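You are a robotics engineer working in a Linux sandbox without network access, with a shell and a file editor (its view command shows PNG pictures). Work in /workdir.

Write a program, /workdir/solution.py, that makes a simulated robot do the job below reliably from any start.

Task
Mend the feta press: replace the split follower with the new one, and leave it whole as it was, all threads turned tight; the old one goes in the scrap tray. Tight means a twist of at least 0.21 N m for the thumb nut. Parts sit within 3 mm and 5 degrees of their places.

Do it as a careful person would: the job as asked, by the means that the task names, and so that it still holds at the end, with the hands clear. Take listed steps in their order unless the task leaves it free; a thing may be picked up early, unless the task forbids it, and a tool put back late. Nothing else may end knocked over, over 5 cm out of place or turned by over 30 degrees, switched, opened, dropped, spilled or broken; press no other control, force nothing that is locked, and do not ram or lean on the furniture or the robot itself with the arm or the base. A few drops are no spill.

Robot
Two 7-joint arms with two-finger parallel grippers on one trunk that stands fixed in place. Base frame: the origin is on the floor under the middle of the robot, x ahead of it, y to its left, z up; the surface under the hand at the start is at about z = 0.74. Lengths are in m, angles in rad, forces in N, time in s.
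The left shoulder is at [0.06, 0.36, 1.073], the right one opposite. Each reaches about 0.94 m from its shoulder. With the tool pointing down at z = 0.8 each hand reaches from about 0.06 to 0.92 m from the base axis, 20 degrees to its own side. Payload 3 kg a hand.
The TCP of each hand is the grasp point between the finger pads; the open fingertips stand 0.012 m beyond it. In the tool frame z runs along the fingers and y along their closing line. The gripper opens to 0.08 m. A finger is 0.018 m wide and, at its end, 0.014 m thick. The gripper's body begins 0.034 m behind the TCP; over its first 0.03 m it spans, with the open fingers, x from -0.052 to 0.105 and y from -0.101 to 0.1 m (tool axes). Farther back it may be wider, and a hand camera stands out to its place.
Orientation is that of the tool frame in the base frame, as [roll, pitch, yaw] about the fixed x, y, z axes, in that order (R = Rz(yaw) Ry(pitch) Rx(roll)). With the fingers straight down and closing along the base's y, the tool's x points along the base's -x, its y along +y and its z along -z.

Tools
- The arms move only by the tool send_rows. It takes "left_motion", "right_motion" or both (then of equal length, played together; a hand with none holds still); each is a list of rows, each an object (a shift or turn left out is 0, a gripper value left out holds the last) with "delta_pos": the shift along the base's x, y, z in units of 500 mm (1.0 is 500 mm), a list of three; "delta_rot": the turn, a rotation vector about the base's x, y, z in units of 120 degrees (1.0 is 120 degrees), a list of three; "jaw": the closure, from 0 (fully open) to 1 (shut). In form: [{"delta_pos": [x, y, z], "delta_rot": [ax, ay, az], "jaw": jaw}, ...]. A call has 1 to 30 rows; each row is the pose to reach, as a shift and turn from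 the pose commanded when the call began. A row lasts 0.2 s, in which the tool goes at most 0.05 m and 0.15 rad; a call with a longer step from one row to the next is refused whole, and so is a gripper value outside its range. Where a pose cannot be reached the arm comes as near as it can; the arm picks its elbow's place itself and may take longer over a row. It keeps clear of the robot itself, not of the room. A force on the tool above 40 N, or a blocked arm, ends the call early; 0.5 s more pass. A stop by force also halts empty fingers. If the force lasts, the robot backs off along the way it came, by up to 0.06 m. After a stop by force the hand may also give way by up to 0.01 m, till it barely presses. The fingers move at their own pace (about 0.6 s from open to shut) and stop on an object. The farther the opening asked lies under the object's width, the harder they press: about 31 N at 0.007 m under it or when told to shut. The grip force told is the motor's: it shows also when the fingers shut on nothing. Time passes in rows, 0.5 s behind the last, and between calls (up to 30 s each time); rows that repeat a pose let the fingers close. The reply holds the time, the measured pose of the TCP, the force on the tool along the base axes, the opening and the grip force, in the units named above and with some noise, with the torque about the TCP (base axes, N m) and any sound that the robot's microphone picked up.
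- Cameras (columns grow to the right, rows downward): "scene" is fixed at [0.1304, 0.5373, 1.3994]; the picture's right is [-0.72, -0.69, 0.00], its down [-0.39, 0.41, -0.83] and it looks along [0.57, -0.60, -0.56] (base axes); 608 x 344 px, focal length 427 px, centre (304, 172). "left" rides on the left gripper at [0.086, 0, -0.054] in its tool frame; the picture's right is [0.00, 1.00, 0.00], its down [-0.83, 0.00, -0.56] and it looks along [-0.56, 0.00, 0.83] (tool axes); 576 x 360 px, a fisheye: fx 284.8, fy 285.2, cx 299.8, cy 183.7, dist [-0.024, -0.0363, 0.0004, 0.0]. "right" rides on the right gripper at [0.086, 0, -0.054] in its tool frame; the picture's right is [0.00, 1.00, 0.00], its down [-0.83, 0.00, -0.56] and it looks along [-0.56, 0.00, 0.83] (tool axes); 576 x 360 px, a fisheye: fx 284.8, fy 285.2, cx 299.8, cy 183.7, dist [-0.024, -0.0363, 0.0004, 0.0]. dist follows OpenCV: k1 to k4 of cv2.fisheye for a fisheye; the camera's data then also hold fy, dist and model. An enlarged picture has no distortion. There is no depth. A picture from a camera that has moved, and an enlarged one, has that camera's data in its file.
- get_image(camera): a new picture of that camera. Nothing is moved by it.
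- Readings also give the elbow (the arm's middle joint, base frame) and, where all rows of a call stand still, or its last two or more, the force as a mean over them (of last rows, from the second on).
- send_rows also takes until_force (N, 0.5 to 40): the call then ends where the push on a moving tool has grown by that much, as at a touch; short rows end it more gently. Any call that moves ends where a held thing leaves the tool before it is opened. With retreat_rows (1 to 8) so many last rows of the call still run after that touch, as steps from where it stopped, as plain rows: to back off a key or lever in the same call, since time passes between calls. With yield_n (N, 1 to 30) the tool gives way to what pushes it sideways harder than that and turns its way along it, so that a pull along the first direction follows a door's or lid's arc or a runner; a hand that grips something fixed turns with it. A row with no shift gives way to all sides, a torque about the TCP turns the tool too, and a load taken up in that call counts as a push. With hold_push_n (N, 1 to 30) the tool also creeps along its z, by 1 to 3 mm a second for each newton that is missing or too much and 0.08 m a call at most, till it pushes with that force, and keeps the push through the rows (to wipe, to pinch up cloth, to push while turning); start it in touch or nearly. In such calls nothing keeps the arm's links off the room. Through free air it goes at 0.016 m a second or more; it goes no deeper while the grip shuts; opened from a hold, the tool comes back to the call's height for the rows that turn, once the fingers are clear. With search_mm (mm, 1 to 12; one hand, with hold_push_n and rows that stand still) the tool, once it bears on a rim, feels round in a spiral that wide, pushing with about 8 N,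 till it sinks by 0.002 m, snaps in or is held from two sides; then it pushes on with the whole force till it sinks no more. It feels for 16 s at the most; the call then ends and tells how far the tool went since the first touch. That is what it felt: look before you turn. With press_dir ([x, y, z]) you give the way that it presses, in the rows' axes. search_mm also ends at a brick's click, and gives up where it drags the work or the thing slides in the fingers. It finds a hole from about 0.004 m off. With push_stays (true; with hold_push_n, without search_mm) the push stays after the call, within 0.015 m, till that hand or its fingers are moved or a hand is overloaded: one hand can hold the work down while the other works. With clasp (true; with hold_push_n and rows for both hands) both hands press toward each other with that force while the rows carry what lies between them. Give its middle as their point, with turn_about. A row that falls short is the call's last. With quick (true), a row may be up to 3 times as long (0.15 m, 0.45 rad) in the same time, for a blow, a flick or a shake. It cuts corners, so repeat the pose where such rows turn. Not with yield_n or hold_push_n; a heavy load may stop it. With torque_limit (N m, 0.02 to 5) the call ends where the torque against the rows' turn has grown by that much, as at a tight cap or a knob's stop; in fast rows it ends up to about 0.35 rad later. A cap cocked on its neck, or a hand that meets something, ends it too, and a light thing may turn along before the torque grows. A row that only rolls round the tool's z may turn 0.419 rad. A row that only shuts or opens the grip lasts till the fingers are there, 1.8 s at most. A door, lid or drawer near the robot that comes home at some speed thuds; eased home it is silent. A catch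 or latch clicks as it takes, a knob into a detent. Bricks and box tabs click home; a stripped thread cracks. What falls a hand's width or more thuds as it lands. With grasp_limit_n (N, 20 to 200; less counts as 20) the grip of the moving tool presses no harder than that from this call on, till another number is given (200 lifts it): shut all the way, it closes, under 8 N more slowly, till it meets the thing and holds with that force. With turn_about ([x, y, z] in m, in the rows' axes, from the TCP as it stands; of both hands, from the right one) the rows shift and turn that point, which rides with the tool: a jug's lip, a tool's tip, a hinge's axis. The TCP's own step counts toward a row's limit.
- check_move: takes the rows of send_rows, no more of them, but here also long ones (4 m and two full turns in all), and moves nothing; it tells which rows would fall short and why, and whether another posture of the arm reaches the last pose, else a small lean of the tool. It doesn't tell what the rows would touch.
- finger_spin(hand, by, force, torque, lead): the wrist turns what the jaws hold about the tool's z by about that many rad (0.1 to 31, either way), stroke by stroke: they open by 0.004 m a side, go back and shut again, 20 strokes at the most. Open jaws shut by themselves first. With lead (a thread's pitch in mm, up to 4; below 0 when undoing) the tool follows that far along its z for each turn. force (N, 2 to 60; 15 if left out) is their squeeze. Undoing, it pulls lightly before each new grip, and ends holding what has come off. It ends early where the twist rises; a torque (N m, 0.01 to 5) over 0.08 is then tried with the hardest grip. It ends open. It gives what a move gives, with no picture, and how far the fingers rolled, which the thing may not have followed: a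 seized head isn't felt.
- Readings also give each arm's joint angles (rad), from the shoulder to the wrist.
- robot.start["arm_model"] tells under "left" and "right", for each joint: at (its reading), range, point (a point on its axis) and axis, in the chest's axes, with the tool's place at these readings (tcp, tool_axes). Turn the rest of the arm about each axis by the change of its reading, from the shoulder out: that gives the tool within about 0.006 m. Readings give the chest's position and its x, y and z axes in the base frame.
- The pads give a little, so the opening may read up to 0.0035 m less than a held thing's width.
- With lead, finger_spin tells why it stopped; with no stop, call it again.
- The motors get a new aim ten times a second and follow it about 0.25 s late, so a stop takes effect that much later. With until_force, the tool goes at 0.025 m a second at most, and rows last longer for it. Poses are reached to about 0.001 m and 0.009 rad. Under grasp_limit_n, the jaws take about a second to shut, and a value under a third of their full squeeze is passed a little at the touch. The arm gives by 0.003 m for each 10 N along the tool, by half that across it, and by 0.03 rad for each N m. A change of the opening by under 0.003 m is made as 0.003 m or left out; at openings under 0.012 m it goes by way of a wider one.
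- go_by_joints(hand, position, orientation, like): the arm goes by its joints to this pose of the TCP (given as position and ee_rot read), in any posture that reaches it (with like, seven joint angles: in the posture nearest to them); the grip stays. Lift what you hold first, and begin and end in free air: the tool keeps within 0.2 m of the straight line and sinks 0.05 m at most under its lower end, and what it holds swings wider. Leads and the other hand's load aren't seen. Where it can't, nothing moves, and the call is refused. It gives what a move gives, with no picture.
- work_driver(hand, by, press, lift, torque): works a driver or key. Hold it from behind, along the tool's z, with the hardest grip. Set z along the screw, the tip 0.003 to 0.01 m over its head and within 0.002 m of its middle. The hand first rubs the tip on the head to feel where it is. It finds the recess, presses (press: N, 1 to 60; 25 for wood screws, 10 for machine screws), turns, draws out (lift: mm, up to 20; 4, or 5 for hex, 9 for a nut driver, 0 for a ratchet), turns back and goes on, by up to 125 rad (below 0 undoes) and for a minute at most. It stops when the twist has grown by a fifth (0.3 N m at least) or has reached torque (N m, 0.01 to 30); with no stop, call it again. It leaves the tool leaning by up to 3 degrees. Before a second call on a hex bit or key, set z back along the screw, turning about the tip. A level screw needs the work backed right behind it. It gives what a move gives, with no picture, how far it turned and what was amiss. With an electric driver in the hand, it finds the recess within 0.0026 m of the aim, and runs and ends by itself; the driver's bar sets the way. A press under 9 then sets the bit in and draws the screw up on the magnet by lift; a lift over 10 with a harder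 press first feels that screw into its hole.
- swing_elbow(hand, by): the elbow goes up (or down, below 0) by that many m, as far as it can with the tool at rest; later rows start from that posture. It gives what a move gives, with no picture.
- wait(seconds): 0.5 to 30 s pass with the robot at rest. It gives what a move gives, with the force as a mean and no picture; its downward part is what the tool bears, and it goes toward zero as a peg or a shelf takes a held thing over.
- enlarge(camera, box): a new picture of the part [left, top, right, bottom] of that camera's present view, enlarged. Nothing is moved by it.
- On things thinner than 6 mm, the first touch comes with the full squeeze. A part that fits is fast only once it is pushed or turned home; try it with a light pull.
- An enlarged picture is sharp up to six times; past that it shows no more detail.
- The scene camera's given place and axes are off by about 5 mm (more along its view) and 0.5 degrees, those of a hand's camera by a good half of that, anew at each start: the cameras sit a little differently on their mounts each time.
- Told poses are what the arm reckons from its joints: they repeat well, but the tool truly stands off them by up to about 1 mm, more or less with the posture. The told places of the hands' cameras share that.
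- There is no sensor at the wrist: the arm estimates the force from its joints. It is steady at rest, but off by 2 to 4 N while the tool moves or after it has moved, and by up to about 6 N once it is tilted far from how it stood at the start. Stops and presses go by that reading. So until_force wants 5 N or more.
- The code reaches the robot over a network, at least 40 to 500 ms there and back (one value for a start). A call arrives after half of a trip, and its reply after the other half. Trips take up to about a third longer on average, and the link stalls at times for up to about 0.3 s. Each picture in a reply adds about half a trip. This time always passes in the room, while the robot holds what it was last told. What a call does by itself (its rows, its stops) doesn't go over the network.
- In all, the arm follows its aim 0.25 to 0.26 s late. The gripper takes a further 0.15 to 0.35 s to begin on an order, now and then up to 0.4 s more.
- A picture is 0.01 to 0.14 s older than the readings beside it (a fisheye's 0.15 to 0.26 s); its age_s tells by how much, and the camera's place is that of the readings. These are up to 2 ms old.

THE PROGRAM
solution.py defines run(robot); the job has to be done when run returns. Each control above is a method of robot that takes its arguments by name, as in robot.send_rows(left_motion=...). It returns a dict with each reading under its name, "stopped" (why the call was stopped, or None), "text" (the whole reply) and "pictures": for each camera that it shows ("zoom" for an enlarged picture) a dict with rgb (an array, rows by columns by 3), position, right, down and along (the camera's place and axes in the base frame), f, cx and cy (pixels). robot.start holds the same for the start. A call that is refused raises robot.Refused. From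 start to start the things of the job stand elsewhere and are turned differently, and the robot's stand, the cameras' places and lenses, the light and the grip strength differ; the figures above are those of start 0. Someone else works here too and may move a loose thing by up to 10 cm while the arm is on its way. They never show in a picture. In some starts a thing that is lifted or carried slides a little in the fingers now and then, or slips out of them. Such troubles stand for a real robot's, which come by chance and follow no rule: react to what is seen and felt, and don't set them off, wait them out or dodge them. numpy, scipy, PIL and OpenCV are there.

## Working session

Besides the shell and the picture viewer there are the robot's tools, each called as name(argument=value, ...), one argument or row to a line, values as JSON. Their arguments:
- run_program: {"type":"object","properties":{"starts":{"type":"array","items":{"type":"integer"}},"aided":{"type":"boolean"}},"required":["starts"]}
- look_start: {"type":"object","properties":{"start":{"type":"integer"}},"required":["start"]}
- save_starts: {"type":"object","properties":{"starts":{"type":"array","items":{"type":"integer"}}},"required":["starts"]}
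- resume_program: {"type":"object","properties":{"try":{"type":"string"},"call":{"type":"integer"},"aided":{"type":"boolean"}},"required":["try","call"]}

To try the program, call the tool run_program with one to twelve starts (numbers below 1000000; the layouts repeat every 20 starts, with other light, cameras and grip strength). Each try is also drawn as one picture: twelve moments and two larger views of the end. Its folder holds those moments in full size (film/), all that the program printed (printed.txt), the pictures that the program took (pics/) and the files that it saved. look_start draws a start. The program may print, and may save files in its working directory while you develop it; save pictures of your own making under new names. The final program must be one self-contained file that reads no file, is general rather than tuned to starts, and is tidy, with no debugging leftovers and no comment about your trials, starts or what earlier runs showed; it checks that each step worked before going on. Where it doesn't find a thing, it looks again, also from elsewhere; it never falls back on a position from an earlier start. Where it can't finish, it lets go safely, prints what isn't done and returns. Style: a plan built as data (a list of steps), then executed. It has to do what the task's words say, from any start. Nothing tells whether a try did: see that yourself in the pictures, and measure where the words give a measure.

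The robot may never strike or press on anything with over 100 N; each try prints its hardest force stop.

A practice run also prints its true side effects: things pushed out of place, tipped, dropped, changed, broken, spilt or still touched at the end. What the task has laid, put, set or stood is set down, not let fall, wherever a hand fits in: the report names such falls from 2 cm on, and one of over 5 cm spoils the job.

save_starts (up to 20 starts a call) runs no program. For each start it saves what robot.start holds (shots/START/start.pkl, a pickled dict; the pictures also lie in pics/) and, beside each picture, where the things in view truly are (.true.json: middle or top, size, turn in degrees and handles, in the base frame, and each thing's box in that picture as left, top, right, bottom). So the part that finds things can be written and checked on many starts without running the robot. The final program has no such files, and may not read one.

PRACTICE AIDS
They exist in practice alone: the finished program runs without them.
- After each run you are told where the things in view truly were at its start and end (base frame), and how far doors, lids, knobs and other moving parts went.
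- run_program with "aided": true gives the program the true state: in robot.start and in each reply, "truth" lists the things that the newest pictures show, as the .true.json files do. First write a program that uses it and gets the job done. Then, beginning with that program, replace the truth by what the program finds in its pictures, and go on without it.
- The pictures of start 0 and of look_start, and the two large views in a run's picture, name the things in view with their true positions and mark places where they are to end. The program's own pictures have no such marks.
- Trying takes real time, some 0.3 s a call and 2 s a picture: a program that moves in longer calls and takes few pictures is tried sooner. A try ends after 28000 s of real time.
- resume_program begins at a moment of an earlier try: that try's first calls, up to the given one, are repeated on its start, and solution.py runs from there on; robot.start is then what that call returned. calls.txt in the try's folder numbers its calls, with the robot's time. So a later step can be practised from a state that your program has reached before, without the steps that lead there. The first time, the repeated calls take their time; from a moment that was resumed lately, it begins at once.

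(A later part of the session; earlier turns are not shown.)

```bash
cd /workdir/runs; awk '$1>=381 && $1<=731' 010_start12/log.txt | cut -c1-190 | grep -v "n2  \[" 
```

```text
 381.7   #206 l n4  [399.2, -96.1, 795.2] y-0.00 e [0.3, 0.4, -0.9] F [1.0, 1.8, 0.5] Tz -0.34 w47.5 j7 1.28 
 381.7  GAUGE 064_l_right_nut OK 0.80 [399.3, -96.0, 740.7] d [-0.2, 0.3, 0.3] yaw 7.2 tilt 0.9  TRUE d[-1.6, 0.0, 0.7] tilt 0
 381.7 STEP set_aside right spacer
 384.1   #208 l n5  [399.0, -96.1, 954.9] y-0.00 e [0.1, 0.4, -0.1] F [-0.1, 1.5, 2.1] Tz -0.21 w47.5 j7 1.08 
 387.2   #209 l n9 o42 [612.8, 87.5, 954.3] y0.00 e [0.8, 0.9, -0.7] F [0.4, 3.0, -0.8] Tz -0.28 w42.5 j7 0.61 
 388.4  GAUGE 065_l_right_spacer OK 0.76 [612.9, 85.6, 874.6] d [0.9, -0.9, -0.4] yaw 7.2 tilt 0.4  TRUE d[-1.0, 0.7, -0.4] tilt 0
 391.7   #212 l n10  [613.4, 86.0, 890.9] y0.00 e [0.3, 0.3, 0.3] F [1.4, 2.6, 0.9] Tz -0.06 w42.5 j7 0.66 
 391.7  GAUGE 066_l_right_spacer OK 0.80 [613.3, 85.4, 874.3] d [0.4, -0.3, -0.3] yaw 7.3 tilt 0.2  TRUE d[-0.6, 0.4, -0.7] tilt 0
 397.6   #217 l n0 o0 [613.2, 85.7, 890.4] y0.00 e [-0.2, 0.3, 0.1] F [0.0, 1.9, -0.1] Tz -0.22 w21.2 j7 0.66 
 400.0   #218 l n8  [613.5, 85.4, 931.4] y0.00 e [0.1, -0.0, 0.4] F [0.6, 1.8, 0.6] Tz -0.23 w21.2 j7 0.63 
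 401.4   #219 l n3  [613.3, 85.6, 946.1] y0.00 e [-0.1, 0.2, 0.1] F [0.0, 2.4, 2.4] Tz -0.17 w21.2 j7 0.62 
 401.4  GAUGE 067_l_right_spacer OK 0.81 [613.2, 85.8, 930.2] d [-0.3, 0.3, 0.2] yaw 7.3 tilt 0.3 grip [0.1, 0.3, 15.9] TRUE d[-0.8, -0.2, -0.8] tilt 0
 405.3   #222 l n7  [398.3, -15.8, 959.2] y0.00 e [-0.5, 0.4, 0.2] F [3.3, 2.4, 2.3] Tz -0.28 w20.9 j7 0.86 
 407.3   #223 l n6  [398.5, -16.0, 786.4] y0.00 e [-0.3, 0.2, 0.5] F [1.0, 2.2, 3.3] Tz -0.28 w20.9 j7 1.21 
 407.3  GAUGE 068_l_right_spacer OK 0.83 [398.1, -15.5, 770.8] d [-0.3, 0.3, 0.3] yaw 7.2 tilt 0.4 grip [0.4, 0.5, 15.6] TRUE d[-0.9, 0.5, -0.2] tilt 0
 409.8   #225 l n6  [399.3, -16.3, 763.8] y0.00 e [0.3, 0.2, 0.2] F [-1.1, 2.2, 1.0] Tz -0.15 w20.9 j7 1.24 
 412.0   #226 l n7  [399.0, -16.7, 755.3] y0.00 e [0.0, 0.0, 0.0] F [-1.7, 0.6, 2.0] Tz -0.27 w20.9 j7 1.25 STOP stopped in row 7 (left hand): the force on the tool changed by as much as was
 413.4   #227 l n0 o38 [399.0, -16.7, 755.3] y0.00 e [0.0, 0.0, 0.0] F [-1.7, 0.6, 2.2] Tz -0.28 w38.2 j7 1.25 
 414.9   #228 l n4  [399.2, -16.4, 799.0] y0.00 e [0.2, 0.3, -0.3] F [0.9, 1.3, -0.7] Tz -0.43 w38.2 j7 1.18 
 414.9  GAUGE 069_l_right_spacer OK 0.93 [398.3, -16.3, 739.4] d [-0.3, -0.1, -0.4] yaw 7.3 tilt 0.3  TRUE d[-0.6, 0.8, -0.6] tilt 0
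 414.9 STEP set_aside left spacer
 417.3   #230 l n5  [398.7, -16.6, 954.7] y0.00 e [-0.3, 0.1, -0.3] F [-0.1, 3.1, 0.5] Tz -0.33 w38.2 j7 0.87 
 420.2   #231 l n9 o42 [593.1, 235.7, 955.2] y0.00 e [0.0, 0.3, 0.2] F [-0.4, 3.4, -0.6] Tz -0.47 w42.1 j7 0.29 
 421.3  GAUGE 070_l_left_spacer OK 0.87 [597.0, 234.2, 874.5] d [3.9, -1.1, -0.5] yaw 7.2 tilt 0.3  TRUE d[-1.0, 0.3, -0.5] tilt 0
 424.6   #235 l n3 o42 [596.8, 234.1, 955.0] y-0.20 e [-0.3, -0.2, -0.0] F [-0.7, 3.9, 2.0] Tz -0.32 w42.1 j7 0.09 
 425.8  GAUGE 071_l_left_spacer OK 0.89 [597.2, 234.4, 874.4] d [0.2, 0.2, -0.1] yaw 7.2 tilt 0.3  TRUE d[-0.8, 0.4, -0.6] tilt 0
 429.1   #238 l n10  [597.3, 234.1, 891.0] y-0.20 e [0.0, -0.3, 0.6] F [0.8, 3.5, 1.5] Tz -0.1 w42.1 j7 0.17 
 429.1  GAUGE 072_l_left_spacer OK 0.78 [597.0, 234.4, 874.3] d [-0.2, -0.0, -0.2] yaw 7.3 tilt 2.4  TRUE d[-0.6, 0.3, -0.7] tilt 0
 432.7   #241 l n0 o0 [597.4, 234.1, 890.1] y-0.20 e [-0.2, -0.2, -0.2] F [0.5, 3.8, 2.5] Tz -0.13 w19.8 j7 0.17 
 435.1   #242 l n8  [597.6, 234.4, 931.4] y-0.20 e [-0.0, 0.1, 0.4] F [1.2, 1.5, -1.4] Tz -0.38 w19.8 j7 0.12 
 436.5   #243 l n3  [597.4, 234.0, 946.2] y-0.20 e [-0.2, -0.3, 0.2] F [1.2, 1.8, 0.3] Tz -0.34 w19.8 j7 0.11 
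 436.5  GAUGE 073_l_left_spacer OK 0.85 [597.2, 234.6, 930.6] d [0.3, 0.5, 0.2] yaw 7.3 tilt 0.3 grip [0.3, 0.5, 15.6] TRUE d[-0.8, -0.4, -0.4] tilt 0
 440.6   #246 l n7  [373.0, 302.8, 958.8] y0.00 e [-0.2, 0.3, -0.2] F [-0.3, 1.9, 0.4] Tz -0.24 w19.8 j7 -0.01 
 442.6   #247 l n6  [372.4, 302.2, 785.6] y0.00 e [-0.8, -0.3, 0.0] F [0.3, 1.4, 1.5] Tz -0.27 w19.8 j7 0.57 
 442.6  GAUGE 074_l_left_spacer OK 0.87 [372.3, 302.6, 768.1] d [0.1, -0.2, -1.9] yaw 18.7 tilt 0.5 grip [0.2, 0.3, 17.5] TRUE d[-0.8, 0.6, -0.9] tilt 0
 445.1   #249 l n6  [372.9, 302.6, 765.4] y0.00 e [-0.2, -0.1, -0.1] F [-0.2, 1.8, 1.0] Tz -0.33 w19.8 j7 0.68 
 447.2   #250 l n7  [373.3, 303.2, 757.2] y-0.00 e [0.0, 0.0, 0.0] F [0.6, 2.8, 3.1] Tz -0.22 w19.8 j7 0.69 STOP stopped in row 7 (left hand): the force on the tool changed by as much as was
 448.6   #251 l n0 o38 [373.3, 303.2, 757.2] y-0.00 e [0.0, 0.0, 0.0] F [0.7, 2.5, 2.9] Tz -0.22 w37.8 j7 0.69 
 450.2   #252 l n4  [372.9, 303.1, 801.2] y-0.00 e [-0.4, -0.1, 0.0] F [1.9, 3.0, 1.3] Tz -0.35 w37.8 j7 0.42 
 450.2  GAUGE 075_l_left_spacer OK 0.94 [373.1, 303.2, 739.5] d [-0.0, -0.3, -0.3] yaw 18.7 tilt 0.3  TRUE d[-0.8, 0.3, -0.5] tilt 0
 450.2 STEP set_aside crossbar
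 452.6   #254 l n5  [372.7, 303.0, 954.5] y-0.00 e [-0.6, -0.2, -0.5] F [0.1, 0.7, 1.2] Tz -0.41 w37.8 j7 -0.07 
 456.4   #255 l n12 o52 [602.2, 160.6, 954.7] y-1.44 e [-0.3, -0.4, -0.3] F [1.0, 2.0, 2.0] Tz -0.19 w51.8 j7 -0.98 
 457.8   #256 l n3  [602.4, 160.9, 914.8] y-1.44 e [-0.1, -0.1, -0.2] F [2.7, 2.0, 0.9] Tz -0.22 w51.8 j7 -0.94 
 457.8  GAUGE 076_l_crossbar OK 0.81 [604.6, 159.2, 859.0] d [2.0, -1.8, -0.0] yaw 6.3 tilt 0.5  TRUE d[-1.4, -0.9, -0.0] tilt 0
 460.9   #258 l n9  [604.3, 159.0, 875.5] y-1.46 e [-0.3, -0.0, -0.5] F [1.3, 1.5, 0.2] Tz -0.21 w51.8 j7 -0.92 
 460.9  GAUGE 077_l_crossbar OK 0.81 [604.9, 159.0, 858.1] d [0.3, -0.2, -0.8] yaw 6.3 tilt 0.4  TRUE d[-1.1, -1.1, -0.9] tilt 0
 466.9   #263 l n0 o0 [604.8, 158.8, 874.6] y-1.46 e [-0.1, -0.1, -0.5] F [1.9, 2.0, -0.3] Tz -0.14 w31.7 j7 -0.92 
 469.9   #264 l n11  [604.8, 158.5, 932.3] y-1.46 e [-0.1, -0.4, 0.3] F [-0.2, 2.5, -1.0] Tz -0.42 w31.7 j7 -0.97 
 471.3   #265 l n3  [604.7, 158.8, 947.2] y-1.46 e [-0.2, -0.1, 0.2] F [1.1, 2.6, -1.9] Tz -0.25 w31.7 j7 -0.98 
 471.3  GAUGE 078_l_crossbar OK 0.81 [603.7, 158.6, 931.4] d [-1.0, -0.4, 0.6] yaw 5.9 tilt 1.3 grip [-0.1, -1.0, 15.8] TRUE d[-1.3, -1.6, -0.6] tilt 0
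 475.3   #268 l n7  [382.1, 144.3, 960.0] y-1.48 e [0.1, 0.6, -0.0] F [1.2, 2.7, 0.8] Tz -0.28 w31.7 j7 -1.15 
 477.3   #269 l n6  [381.7, 143.7, 786.4] y-1.48 e [-0.3, 0.0, 0.6] F [-0.8, 2.0, 1.4] Tz -0.25 w31.7 j7 -0.50 
 477.3  GAUGE 079_l_crossbar OK 0.93 [380.9, 143.4, 769.4] d [0.1, 0.3, -1.2] yaw 5.1 tilt 1.1 grip [0.2, -0.9, 17.0] TRUE d[-1.2, -0.4, -1.6] tilt 2
 479.9   #271 l n6  [382.2, 143.6, 765.4] y-1.49 e [0.2, 0.5, 0.4] F [0.1, 3.0, -0.6] Tz -0.17 w31.7 j7 -0.42 
 482.1   #272 l n7  [382.1, 143.0, 755.8] y-1.49 e [0.0, 0.0, 0.0] F [-0.6, 2.9, 1.4] Tz -0.18 w31.7 j7 -0.39 STOP stopped in row 7 (left hand): the force on the tool changed by as much as w
 483.5   #273 l n0 o48 [382.1, 143.0, 755.8] y-1.49 e [0.0, 0.0, 0.0] F [0.2, 2.8, 0.9] Tz -0.35 w48.6 j7 -0.39 
 484.9   #274 l n3  [381.7, 143.1, 794.8] y-1.49 e [-0.4, 0.1, -0.0] F [-0.3, 2.9, 0.3] Tz -0.15 w48.6 j7 -0.54 
 484.9  GAUGE 080_l_crossbar OK 0.95 [381.0, 143.2, 739.5] d [-0.2, 0.1, 0.7] yaw 4.6 tilt 0.6  TRUE d[-1.0, -0.9, -0.5] tilt 0
 484.9 STEP scrap split follower
 487.4   #276 l n6  [381.8, 143.0, 954.9] y-1.49 e [-0.3, 0.0, -0.1] F [-0.2, 4.0, -0.3] Tz -0.26 w48.6 j7 -1.15 
 489.9   #277 l n7 o50 [602.9, 160.9, 955.2] y-0.70 e [0.4, -0.1, 0.2] F [0.7, 1.6, 0.2] Tz -0.35 w48.6 j7 -0.20 
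 491.3   #278 l n3  [602.6, 161.0, 898.7] y-0.70 e [0.1, 0.0, -0.3] F [0.9, 2.9, 2.6] Tz -0.05 w48.6 j7 -0.15 
 491.3  GAUGE 081_l_split_follower OK 0.57 [604.9, 159.7, 769.0] d [2.4, -1.3, 0.0] yaw 7.2 tilt 0.0  TRUE d[-1.1, -0.3, 0.0] tilt 0
 495.0   #280 l n12  [604.8, 159.8, 846.7] y-0.70 e [-0.1, 0.1, -0.3] F [1.4, 3.2, 1.0] Tz -0.17 w48.6 j7 -0.08 
 495.0  GAUGE 082_l_split_follower OK 0.62 [604.5, 160.4, 769.0] d [-0.4, 0.7, 0.0] yaw 7.2 tilt 0.0  TRUE d[-1.5, 0.4, 0.0] tilt 0
 498.1   #283 l n0 o0 [604.1, 160.4, 846.9] y-0.70 e [-0.4, -0.0, -0.1] F [1.1, 3.0, 0.4] Tz -0.27 w29.2 j7 -0.08 
 501.5   #284 l n13  [604.9, 160.9, 914.9] y-0.70 e [0.4, 0.5, -0.1] F [1.3, 1.4, -0.4] Tz -0.31 w29.2 j7 -0.16 
 502.9   #285 l n3  [604.6, 160.8, 929.6] y-0.70 e [0.1, 0.4, -0.4] F [1.9, 2.8, 0.5] Tz -0.36 w29.2 j7 -0.17 
 502.9  GAUGE 083_l_split_follower OK 0.79 [605.1, 159.8, 851.1] d [0.3, -0.8, -0.6] yaw 7.3 tilt 0.9 grip [-0.9, -0.5, 78.5] TRUE d[-0.3, -0.6, -0.9] tilt 0
 505.0   #287 l n4  [604.0, 160.8, 1021.4] y-0.70 e [-0.5, 0.4, 0.4] F [0.9, 2.8, -1.2] Tz -0.18 w29.2 j7 -0.26 
 506.9   #288 l n6  [632.4, 346.8, 1020.4] y0.00 e [0.2, 0.5, -0.6] F [-0.3, 1.4, 1.9] Tz -0.31 w29.2 j7 0.08 
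 506.9  GAUGE 084_l_scrap_tray OK 0.63 [588.9, 346.6, 749.0] d [-3.2, 0.2, 0.0] yaw 4.5 tilt 0.0  TRUE d[-2.1, -0.4, 0.5] tilt 0
 509.3   #290 l n5  [588.5, 347.2, 1020.9] y-0.50 e [0.2, -0.2, -0.1] F [0.2, 2.2, -0.3] Tz -0.2 w29.2 j7 -0.47 
 511.0   #291 l n5  [588.8, 347.2, 861.2] y-0.50 e [0.5, -0.2, -0.3] F [1.1, 1.9, -0.5] Tz -0.2 w29.2 j7 -0.30 
 511.0  GAUGE 085_l_split_follower OK 0.82 [589.0, 346.7, 782.6] d [-0.8, 0.3, -0.1] yaw 18.5 tilt 0.7 grip [-0.1, -0.6, 78.6] TRUE d[0.5, -0.6, -0.4] tilt 0
 513.5   #293 l n6  [589.1, 347.2, 839.7] y-0.50 e [0.0, 0.1, 0.1] F [-0.5, 2.1, -0.7] Tz -0.13 w29.2 j7 -0.27 
 515.6   #294 l n7  [589.4, 347.3, 831.1] y-0.50 e [0.0, 0.0, 0.0] F [0.3, 1.2, 0.7] Tz -0.01 w29.2 j7 -0.26 STOP stopped in row 7 (left hand): the force on the tool changed by as much as wa
 516.8   #295 l n0 o46 [589.4, 347.3, 831.1] y-0.50 e [0.0, 0.0, 0.0] F [0.4, 1.0, 0.6] Tz -0.01 w46.4 j7 -0.26 
 518.4   #296 l n4  [589.2, 347.0, 883.0] y-0.50 e [-0.2, -0.3, -0.1] F [2.3, 1.9, 0.9] Tz -0.18 w46.4 j7 -0.33 
 518.4  GAUGE 086_l_split_follower OK 0.88 [590.3, 346.5, 752.2] d [0.9, -0.2, -0.3] yaw 18.5 tilt 0.2  TRUE d[-0.5, -0.4, -0.8] tilt 0
 518.4  GAUGE 087_l_scrap_tray OK 0.89 [589.2, 347.2, 749.0] d [0.3, 0.7, 0.0] yaw 4.7 tilt 0.0  TRUE d[-1.8, 0.2, 0.5] tilt 0
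 518.4 STEP put_on new follower
 520.9   #299 l n3  [589.4, 347.3, 954.5] y-0.50 e [0.0, 0.0, -0.5] F [1.0, 1.8, 0.1] Tz -0.22 w46.4 j7 -0.42 
 524.4   #300 l n12 o50 [655.8, -56.5, 954.2] y0.00 e [-0.6, 0.2, -0.8] F [0.3, 2.8, 3.2] Tz -0.19 w50.4 j7 0.79 
 525.8   #301 l n3  [655.7, -56.9, 879.5] y0.00 e [-0.7, -0.2, -0.4] F [1.7, 1.9, 2.3] Tz -0.33 w50.4 j7 0.81 
 525.8  GAUGE 088_l_new_follower FAIL 0.15 [644.4, -44.0, 750.3] d [-12.2, 12.6, 0.4] yaw 4.6 tilt 0.3  TRUE d[31.1, -30.9, 1.3] tilt 0
 527.7   #303 l n3  [656.2, -56.4, 955.2] y0.00 e [-0.2, 0.3, 0.2] F [1.2, 2.4, 0.9] Tz -0.22 w50.4 j7 0.80 
 529.2   #304 l n4  [596.7, -56.6, 1015.0] y0.00 e [0.2, -0.0, -0.0] F [1.8, 2.3, 1.8] Tz -0.06 w50.4 j7 0.83 
 529.2  GAUGE 090_l_new_follower OK 0.81 [611.8, -13.8, 748.2] d [0.9, 0.8, -0.8] yaw 4.6 tilt 0.1  TRUE d[-1.1, -0.7, -0.8] tilt 0
 529.2  SEEK 089_l_seek_new_follower True [611.8, -13.8, 748.2] cpu 0.6
 532.8   #307 l n6 o50 [612.0, -13.6, 954.8] y0.60 e [0.1, 0.1, -0.2] F [-0.8, 2.2, 0.9] Tz -0.04 w50.4 j7 1.34 
 534.1   #308 l n3  [611.6, -14.2, 878.1] y0.60 e [-0.3, -0.5, -0.1] F [1.0, 2.2, 2.9] Tz -0.1 w50.4 j7 1.39 
 534.1  GAUGE 091_l_new_follower OK 0.82 [612.5, -13.2, 748.6] d [0.8, 0.5, 0.4] yaw 4.6 tilt 0.1  TRUE d[-0.6, -0.2, -0.4] tilt 0
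 537.8   #310 l n12  [612.1, -13.6, 826.5] y0.60 e [-0.2, -0.5, -0.1] F [1.6, 1.6, 2.2] Tz -0.07 w50.4 j7 1.40 
 537.8  GAUGE 092_l_new_follower OK 0.76 [612.4, -13.6, 748.8] d [-0.1, -0.3, 0.3] yaw 4.6 tilt 1.2  TRUE d[-0.0, 0.2, -0.2] tilt 0
 543.8   #315 l n0 o0 [613.6, -11.4, 826.7] y0.60 e [0.2, 0.8, -0.1] F [0.0, 1.9, 1.1] Tz -0.27 w29.2 j7 1.40 
 545.1   #316 l n3  [613.0, -11.9, 841.9] y0.60 e [-0.4, 0.3, 0.1] F [1.8, 2.5, 0.1] Tz -0.17 w29.2 j7 1.39 
 545.1  GAUGE 093_l_new_follower OK 0.76 [611.3, -12.3, 763.8] d [-0.1, 1.2, -0.3] yaw 4.5 tilt 1.6 grip [1.4, 1.0, 78.1] TRUE d[0.1, 0.7, -0.3] tilt 0
 547.7   #318 l n6  [613.9, -11.5, 1021.5] y0.60 e [0.5, 0.7, 0.5] F [0.7, 2.7, -0.1] Tz -0.21 w29.2 j7 1.31 
 550.7   #319 l n11  [641.1, 129.4, 1020.4] y-0.70 e [0.3, 0.6, -0.6] F [-0.7, 2.0, 0.1] Tz -0.21 w29.2 j7 -0.18 
 550.7  GAUGE 094_l_hoop OK 0.78 [604.7, 159.1, 769.0] d [2.2, -1.9, 0.0] yaw 7.2 tilt 0.0  TRUE d[-1.3, -0.9, 0.0] tilt 0
 550.7  GAUGE 095_l_press OK 0.79 [604.3, 159.3, 749.0] d [1.7, -1.7, 0.0] yaw 6.5 tilt 0.0  TRUE d[-1.7, -1.7, 0.0] tilt 0
 550.7  GAUGE 096_l_new_follower OK 0.82 [639.4, 130.0, 942.8] d [-0.8, -1.2, 0.5] yaw -69.6 tilt 0.3 grip [1.3, -0.4, 77.6] TRUE d[-0.4, -1.0, -0.2] tilt 0
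 553.8   #323 l n3  [606.0, 159.2, 1020.9] y-0.70 e [0.0, 0.7, -0.1] F [1.6, 2.5, -1.8] Tz -0.09 w29.2 j7 -0.27 
 555.3   #324 l n4  [607.0, 159.3, 909.5] y-0.70 e [1.0, 0.8, -0.1] F [2.1, 3.0, 0.6] Tz -0.29 w29.2 j7 -0.16 
 561.0   #327 l n13  [605.7, 158.2, 898.7] y-0.70 e [-0.3, -0.3, 0.1] F [0.4, 3.7, 1.1] Tz -0.18 w29.2 j7 -0.14 
 565.8   #328 l n20  [606.1, 157.7, 846.7] y-0.70 e [0.0, 0.0, 0.0] F [0.6, 1.6, 4.0] Tz -0.05 w29.2 j7 -0.09 STOP stopped in row 20 (left hand): the force on the tool changed by as much as 
 567.2   #329 l n3  [606.0, 159.3, 847.7] y-0.70 e [0.4, 0.5, 0.0] F [0.3, 0.7, 1.5] Tz -0.2 w29.2 j7 -0.09 
 568.6   #330 l n0 o46 [606.1, 159.3, 847.7] y-0.70 e [0.5, 0.5, 0.0] F [0.3, 1.2, 2.4] Tz -0.19 w46.4 j7 -0.09 
 570.1   #331 l n4  [605.1, 158.7, 899.5] y-0.70 e [-0.5, -0.1, -0.2] F [2.1, 3.0, 1.0] Tz -0.17 w46.4 j7 -0.15 
 570.1  GAUGE 097_l_new_follower OK 0.74 [602.8, 161.3, 770.1] d [-1.7, 1.4, 0.0] yaw -70.0 tilt 0.0  TRUE d[-2.2, 0.3, 1.1] tilt 0
 570.1 STEP put_on crossbar
 572.0   #333 l n3  [605.3, 159.2, 955.6] y-0.70 e [-0.3, 0.4, 0.6] F [0.5, 3.3, 0.8] Tz -0.32 w46.4 j7 -0.21 
 574.8   #334 l n7 o52 [381.7, 143.3, 955.3] y-1.49 e [0.7, 0.3, 0.3] F [2.4, 0.5, -0.6] Tz -0.3 w52.2 j7 -1.13 
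 576.6   #335 l n5  [381.0, 143.4, 795.7] y-1.49 e [0.0, 0.4, 0.2] F [1.1, 1.4, 1.3] Tz -0.13 w52.2 j7 -0.48 
 576.6  GAUGE 098_l_crossbar OK 0.95 [380.8, 143.3, 739.5] d [-0.2, 0.1, 0.1] yaw 4.6 tilt 0.6  TRUE d[-1.2, -0.8, -0.5] tilt 0
 579.8   #337 l n9  [381.0, 143.4, 756.4] y-1.49 e [0.2, 0.2, -0.1] F [1.8, 0.4, 2.8] Tz -0.32 w52.2 j7 -0.30 
 579.8  GAUGE 099_l_crossbar OK 0.95 [381.4, 143.2, 739.2] d [0.6, -0.2, -0.3] yaw 4.6 tilt 0.5  TRUE d[-0.6, -0.9, -0.8] tilt 0
 584.6   #341 l n0 o0 [381.7, 143.3, 756.4] y-1.49 e [0.3, 0.3, 0.2] F [0.4, 0.6, 2.8] Tz -0.25 w31.3 j7 -0.29 
 586.0   #342 l n3  [381.5, 143.7, 770.7] y-1.49 e [0.1, 0.7, -0.5] F [2.3, 1.7, 0.5] Tz -0.24 w31.3 j7 -0.35 
 586.0  GAUGE 100_l_crossbar OK 0.93 [381.1, 144.1, 753.5] d [-0.4, 0.5, -0.0] yaw 4.6 tilt 0.4 grip [0.5, -0.4, 17.2] TRUE d[-0.9, -0.9, -0.5] tilt 0
 588.5   #344 l n6  [381.4, 142.8, 959.5] y-1.49 e [-0.0, -0.2, -0.5] F [0.4, 3.1, 0.8] Tz -0.32 w31.3 j7 -1.16 
 590.4   #345 l n6  [555.2, 199.6, 959.7] y-1.46 e [0.7, 0.7, -0.3] F [0.2, 0.2, 1.8] Tz -0.23 w31.3 j7 -1.10 
 590.4  GAUGE 101_l_left_stud OK 0.72 [596.3, 234.6, 907.0] d [0.5, 0.8, 0.0] yaw 6.5 tilt 0.0  
 592.9   #347 l n5  [571.9, 49.5, 959.8] y-1.46 e [0.5, -0.4, -0.2] F [0.3, 1.9, 0.1] Tz -0.06 w31.3 j7 -0.72 
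 592.9  GAUGE 102_l_right_stud OK 0.64 [612.9, 85.8, 907.0] d [0.2, 1.0, 0.0] yaw 6.5 tilt 0.0  
 592.9  GAUGE 103_l_crossbar OK 0.89 [571.3, 50.5, 942.8] d [-0.1, 0.7, 0.2] yaw 6.6 tilt 0.3 grip [1.2, -0.4, 17.0] TRUE d[-0.6, -0.5, -0.2] tilt 0
 595.7   #350 l n4  [605.7, 159.4, 960.0] y-1.46 e [0.6, 0.2, -0.0] F [0.3, 1.8, 1.2] Tz -0.25 w31.3 j7 -0.96 
 602.6   #354 l n13  [605.1, 159.2, 916.4] y-1.46 e [-0.0, -0.0, 0.4] F [1.5, 0.9, 1.0] Tz -0.14 w31.3 j7 -0.91 
 606.4   #355 l n16  [605.0, 158.4, 879.4] y-1.46 e [0.0, 0.0, 0.0] F [1.0, 1.4, 3.1] Tz -0.22 w31.3 j7 -0.87 STOP stopped in row 15 (left hand): the force on the tool changed by as much as 
 608.0   #356 l n4  [605.5, 158.7, 879.2] y-1.46 e [0.0, 0.0, 0.0] F [1.1, 2.3, 3.8] Tz -0.23 w31.3 j7 -0.87 STOP stopped in row 4 (left hand): the force on the tool changed by as much as wa
 610.6   #357 l n9  [605.4, 158.9, 926.8] y-1.46 e [-0.1, 0.2, -0.2] F [0.3, 1.0, 1.4] Tz -0.33 w31.3 j7 -0.93 
 610.6  GAUGE 104_l_crossbar OK 0.84 [604.5, 159.6, 905.4] d [-0.5, -0.3, -4.4] yaw 6.2 tilt 0.3 grip [1.0, -0.9, 21.4] TRUE d[-0.5, -0.4, -0.6] tilt 0
 615.6   #360 l n13  [605.5, 160.0, 919.6] y-1.46 e [-0.1, 0.6, -0.8] F [-0.4, 1.6, 0.8] Tz -0.19 w31.3 j7 -0.92 
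 619.6   #361 l n16  [605.9, 159.5, 879.0] y-1.46 e [0.3, 0.1, 1.6] F [-0.8, 3.3, 4.8] Tz -0.25 w31.3 j7 -0.87 
 621.4   #362 l n0 o48 [605.9, 159.5, 879.1] y-1.46 e [0.3, 0.1, 1.7] F [0.5, 2.8, 0.2] Tz -0.26 w48.2 j7 -0.87 
 622.8   #363 l n3  [606.0, 159.1, 916.2] y-1.46 e [0.4, -0.3, -0.2] F [1.8, 1.4, -0.8] Tz -0.3 w48.2 j7 -0.92 
 622.8  GAUGE 105_l_crossbar OK 0.87 [604.9, 160.3, 858.6] d [-0.1, 0.0, 1.1] yaw 6.4 tilt 0.7  TRUE d[-1.1, -0.8, -0.4] tilt 0
 622.8 STEP put_on left spacer
 628.7   #366 l n12 o42 [373.4, 303.1, 954.2] y0.00 e [0.2, -0.2, -0.8] F [1.3, 1.8, 0.7] Tz -0.2 w42.5 j7 -0.13 
 630.9   #367 l n5  [372.9, 303.1, 799.1] y0.00 e [-0.3, -0.2, -0.4] F [1.6, 3.2, 1.0] Tz -0.29 w42.5 j7 0.55 
 630.9  GAUGE 106_l_left_spacer OK 0.95 [373.3, 303.3, 739.6] d [0.2, 0.1, 0.1] yaw 18.7 tilt 0.3  TRUE d[-0.7, 0.4, -0.4] tilt 0
 634.2   #369 l n10  [373.2, 303.6, 754.6] y0.00 e [-0.2, 0.2, -1.0] F [-1.3, 2.5, 1.6] Tz -0.29 w42.5 j7 0.97 
 634.2  GAUGE 107_l_left_spacer OK 0.88 [373.0, 303.4, 739.4] d [-0.3, 0.1, -0.1] yaw 18.7 tilt 0.3  TRUE d[-1.0, 0.5, -0.6] tilt 0
 637.8   #372 l n0 o0 [373.1, 303.7, 754.6] y0.00 e [0.1, 0.2, -0.8] F [-1.2, 2.4, 1.5] Tz -0.29 w19.8 j7 0.97 
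 639.1   #373 l n3  [373.3, 303.3, 769.8] y0.00 e [0.3, -0.2, -0.6] F [-0.2, 2.1, -1.5] Tz -0.33 w19.8 j7 0.85 
 639.1  GAUGE 108_l_left_spacer OK 0.90 [373.3, 303.8, 754.5] d [0.1, 0.5, -0.1] yaw 18.7 tilt 0.3 grip [-0.0, 0.5, 15.3] TRUE d[-0.7, -0.2, -0.5] tilt 0
 642.1   #375 l n6  [372.2, 303.6, 958.1] y0.00 e [-0.8, 0.1, -0.9] F [1.0, 2.1, 0.9] Tz -0.28 w19.8 j7 -0.16 
 644.3   #376 l n7  [596.6, 234.8, 958.6] y0.00 e [0.3, 0.1, -0.4] F [-0.3, 3.0, -0.5] Tz 0.03 w19.8 j7 0.37 
 645.5  GAUGE 109_l_left_stud OK 0.78 [596.9, 235.2, 907.0] d [0.5, 0.5, 0.0] yaw 6.4 tilt 0.0  
 645.5  GAUGE 110_l_left_spacer OK 0.85 [596.0, 235.1, 929.4] d [-0.2, -0.0, 0.0] yaw 18.7 tilt 0.2 grip [0.2, 0.5, 15.2] TRUE d[-1.1, 0.1, -0.6] tilt 0
 651.1   #381 l n13  [596.8, 234.7, 913.9] y0.00 e [-0.2, -0.0, -0.3] F [1.4, 1.6, 1.4] Tz -0.24 w19.8 j7 0.45 
 654.1   #382 l n11  [597.2, 234.7, 886.5] y0.00 e [0.2, -0.0, -0.7] F [0.5, 2.8, 2.5] Tz -0.25 w19.8 j7 0.49 
 655.4   #383 l n0 o38 [597.2, 234.7, 886.6] y0.00 e [0.2, -0.0, -0.6] F [0.5, 2.7, 2.3] Tz -0.25 w37.8 j7 0.49 
 657.0   #384 l n4  [597.0, 234.6, 930.8] y0.00 e [-0.0, -0.1, -0.4] F [0.7, 2.8, 0.8] Tz -0.32 w37.8 j7 0.42 
 657.0  GAUGE 111_l_left_spacer OK 0.83 [597.2, 234.2, 874.3] d [0.1, -1.0, 3.0] yaw 18.7 tilt 0.3  TRUE d[-0.8, 0.2, -0.7] tilt 0
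 657.0 STEP put_on right spacer
 661.9   #387 l n10 o42 [398.3, -16.0, 955.0] y0.00 e [-0.1, 0.2, -0.0] F [0.5, 3.0, -0.2] Tz -0.22 w41.8 j7 0.91 
 663.6   #388 l n5  [398.5, -16.0, 798.5] y0.00 e [0.1, 0.2, -0.9] F [4.0, 2.0, 0.7] Tz -0.24 w41.8 j7 1.34 
 663.6  GAUGE 112_l_right_spacer OK 0.94 [398.6, -16.7, 739.2] d [0.3, -0.4, -0.1] yaw 7.3 tilt 0.3  TRUE d[-0.4, 0.4, -0.8] tilt 0
 666.9   #390 l n10  [398.2, -16.7, 755.2] y0.00 e [-0.5, -0.1, -0.0] F [1.5, 2.1, 1.3] Tz -0.1 w41.8 j7 1.42 
 666.9  GAUGE 113_l_right_spacer OK 0.88 [398.7, -16.4, 739.7] d [0.1, 0.3, 0.5] yaw 7.3 tilt 0.3  TRUE d[-0.3, 0.6, -0.3] tilt 0
 671.1   #393 l n0 o0 [398.4, -16.3, 755.2] y0.00 e [-0.3, 0.0, -0.5] F [1.8, 2.9, 0.5] Tz -0.07 w20.9 j7 1.41 
 672.5   #394 l n3  [398.5, -16.6, 769.9] y0.00 e [-0.2, -0.3, -0.8] F [0.1, 3.8, -1.0] Tz 0.0 w20.9 j7 1.39 
 672.5  GAUGE 114_l_right_spacer OK 0.84 [398.8, -16.1, 754.8] d [-0.0, 0.5, 0.4] yaw 7.3 tilt 0.3 grip [-0.3, 0.5, 15.1] TRUE d[-1.3, -0.1, -0.2] tilt 0
 675.0   #396 l n6  [398.7, -16.6, 958.8] y0.00 e [0.0, -0.3, -0.2] F [0.7, 0.6, 0.2] Tz -0.31 w20.9 j7 0.91 
 677.1   #397 l n7  [613.2, 85.9, 958.7] y0.00 e [0.3, 0.2, -0.3] F [1.5, 1.3, 0.7] Tz -0.27 w20.9 j7 0.73 
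 678.3  GAUGE 115_l_right_stud OK 0.73 [613.3, 86.0, 907.0] d [0.3, 0.4, 0.0] yaw 6.4 tilt 0.0  
 678.3  GAUGE 116_l_right_spacer OK 0.80 [613.3, 86.0, 929.7] d [-0.2, -0.0, 0.1] yaw 7.1 tilt 0.2 grip [-0.1, 0.5, 15.0] TRUE d[-0.7, 0.0, -0.3] tilt 0
 683.9   #402 l n13  [613.3, 85.5, 913.9] y0.00 e [0.1, -0.1, -0.1] F [0.6, 3.4, 1.4] Tz -0.12 w20.9 j7 0.78 
 686.9   #403 l n11  [613.4, 85.4, 887.0] y0.00 e [0.2, -0.2, 0.0] F [0.3, 3.3, 2.7] Tz -0.19 w20.9 j7 0.80 
 688.2   #404 l n0 o38 [613.4, 85.4, 887.1] y0.00 e [0.2, -0.2, 0.1] F [0.0, 3.3, 2.6] Tz -0.17 w38.2 j7 0.80 
 689.8   #405 l n4  [613.6, 85.6, 930.9] y0.00 e [0.4, 0.0, -0.1] F [0.1, 2.3, 0.6] Tz -0.18 w38.2 j7 0.76 
 689.8  GAUGE 117_l_right_spacer OK 0.80 [613.0, 87.1, 874.4] d [-0.5, 1.2, 2.4] yaw 7.3 tilt 0.1  TRUE d[-1.0, 0.1, -0.6] tilt 0
 689.8 STEP put_on right nut
 694.5   #408 l n9 o51 [398.8, -95.5, 955.1] y0.00 e [-0.7, 0.4, 0.1] F [2.3, 3.8, 1.3] Tz -0.27 w51.1 j7 1.20 
 696.3   #409 l n5  [399.2, -96.2, 796.4] y0.00 e [-0.3, -0.3, -0.3] F [-0.4, 3.1, 0.9] Tz -0.21 w51.1 j7 1.42 
 696.3  GAUGE 118_l_right_nut OK 0.80 [399.3, -96.0, 740.6] d [0.1, 0.0, -0.1] yaw 7.2 tilt 0.7  TRUE d[-1.6, 0.0, 0.6] tilt 0
 699.6   #411 l n10  [399.7, -95.6, 754.2] y0.00 e [0.2, 0.3, -0.4] F [0.3, 1.2, 1.1] Tz -0.07 w51.1 j7 1.46 
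 699.6  GAUGE 119_l_right_nut OK 0.77 [399.4, -95.8, 740.2] d [0.0, 0.1, -0.4] yaw 7.2 tilt 0.7  TRUE d[-1.5, 0.2, 0.2] tilt 0
 703.2   #414 l n0 o0 [399.8, -95.5, 754.4] y0.00 e [0.3, 0.3, 0.2] F [0.3, 1.7, 1.0] Tz -0.12 w30.2 j7 1.46 
 704.6   #415 l n3  [399.5, -95.1, 768.7] y0.00 e [-0.0, 0.7, -0.5] F [0.5, 1.4, 0.2] Tz -0.52 w30.2 j7 1.44 
 704.6  GAUGE 120_l_right_nut OK 0.73 [399.2, -94.7, 754.1] d [0.2, 0.4, -0.4] yaw 7.2 tilt 0.5 grip [0.3, 0.4, 14.6] TRUE d[-1.7, 0.4, 0.1] tilt 0
 707.1   #417 l n6  [399.4, -96.2, 956.4] y0.00 e [-0.1, -0.4, -0.6] F [1.2, 2.6, 0.7] Tz -0.27 w30.2 j7 1.19 
 707.1    HEARD ['heard: thud']
 709.0   #418 l n9  [555.2, 36.8, 957.2] y-0.00 e [0.0, 0.0, 0.0] F [0.2, 1.4, 1.9] Tz -0.28 w0.0 j7 0.83 STOP stopped in row 6 (left hand): the held thing left the tool; the commanded pose 
 709.0 TROUBLE Trouble('the left hand was stopped: stopped in row 6 (left hand): the held thing left the tool; the commanded pose is now the measured one') 
 709.0 STEP recover
 712.3   #420 l n2 o43 [555.2, 36.8, 957.1] y-0.00 e [0.0, 0.0, -0.1] F [0.2, 1.9, 1.9] Tz -0.19 w42.5 j7 0.84 
 712.3 STEP put_on right nut
 714.9   #421 l n7 o51 [555.7, 37.1, 954.6] y0.70 e [0.4, 0.2, -0.4] F [-0.4, 2.7, 1.6] Tz -0.32 w51.5 j7 1.48 
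 716.7   #422 l n5  [555.4, 37.0, 819.2] y0.70 e [0.0, 0.0, 0.0] F [-0.3, 4.0, 6.8] Tz -0.22 w51.5 j7 1.64 STOP stopped in row 5 (left hand): the force on the tool passed its limit at 40 N (
 716.7 TROUBLE Trouble('the left hand was stopped: stopped in row 5 (left hand): the force on the tool passed its limit at 40 N (the readings are from after the stop); the commanded pose is 
 716.7 STEP recover
 719.9   #424 l n5 o52 [555.5, 37.3, 953.9] y0.70 e [0.1, 0.3, -1.1] F [-0.3, 1.3, 0.0] Tz -0.32 w51.5 j7 1.47 
 719.9 STEP put_on right nut
 722.0   #425 l n5 o51 [556.3, 36.4, 819.2] y0.70 e [0.0, 0.0, 0.0] F [-0.5, 4.0, 4.7] Tz -0.19 w51.5 j7 1.64 STOP stopped in row 6 (left hand): the force on the tool passed its limit at 40 
 722.0 TROUBLE Trouble('the left hand was stopped: stopped in row 6 (left hand): the force on the tool passed its limit at 40 N (the readings are from after the stop); the commanded pose is 
 722.0 STEP recover
 725.2   #427 l n5 o52 [556.2, 36.4, 953.8] y0.70 e [-0.1, 0.0, -1.2] F [0.5, 2.5, 1.5] Tz 0.02 w51.5 j7 1.47 
 725.2 STEP put_on right nut
 727.2   #428 l n5 o51 [556.0, 36.4, 819.3] y0.70 e [0.0, 0.0, 0.0] F [0.1, 3.7, 7.0] Tz -0.22 w51.5 j7 1.62 STOP stopped in row 6 (left hand): the force on the tool passed its limit at 40 N
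 727.2 TROUBLE Trouble('the left hand was stopped: stopped in row 6 (left hand): the force on the tool passed its limit at 40 N (the readings are from after the stop); the commanded pose is 
 727.2 STEP recover
 730.4   #430 l n5 o52 [556.7, 36.4, 953.5] y0.70 e [0.7, 0.0, -1.5] F [0.6, 3.1, 2.2] Tz -0.22 w51.5 j7 1.46 
 730.4 STEP withdraw
```

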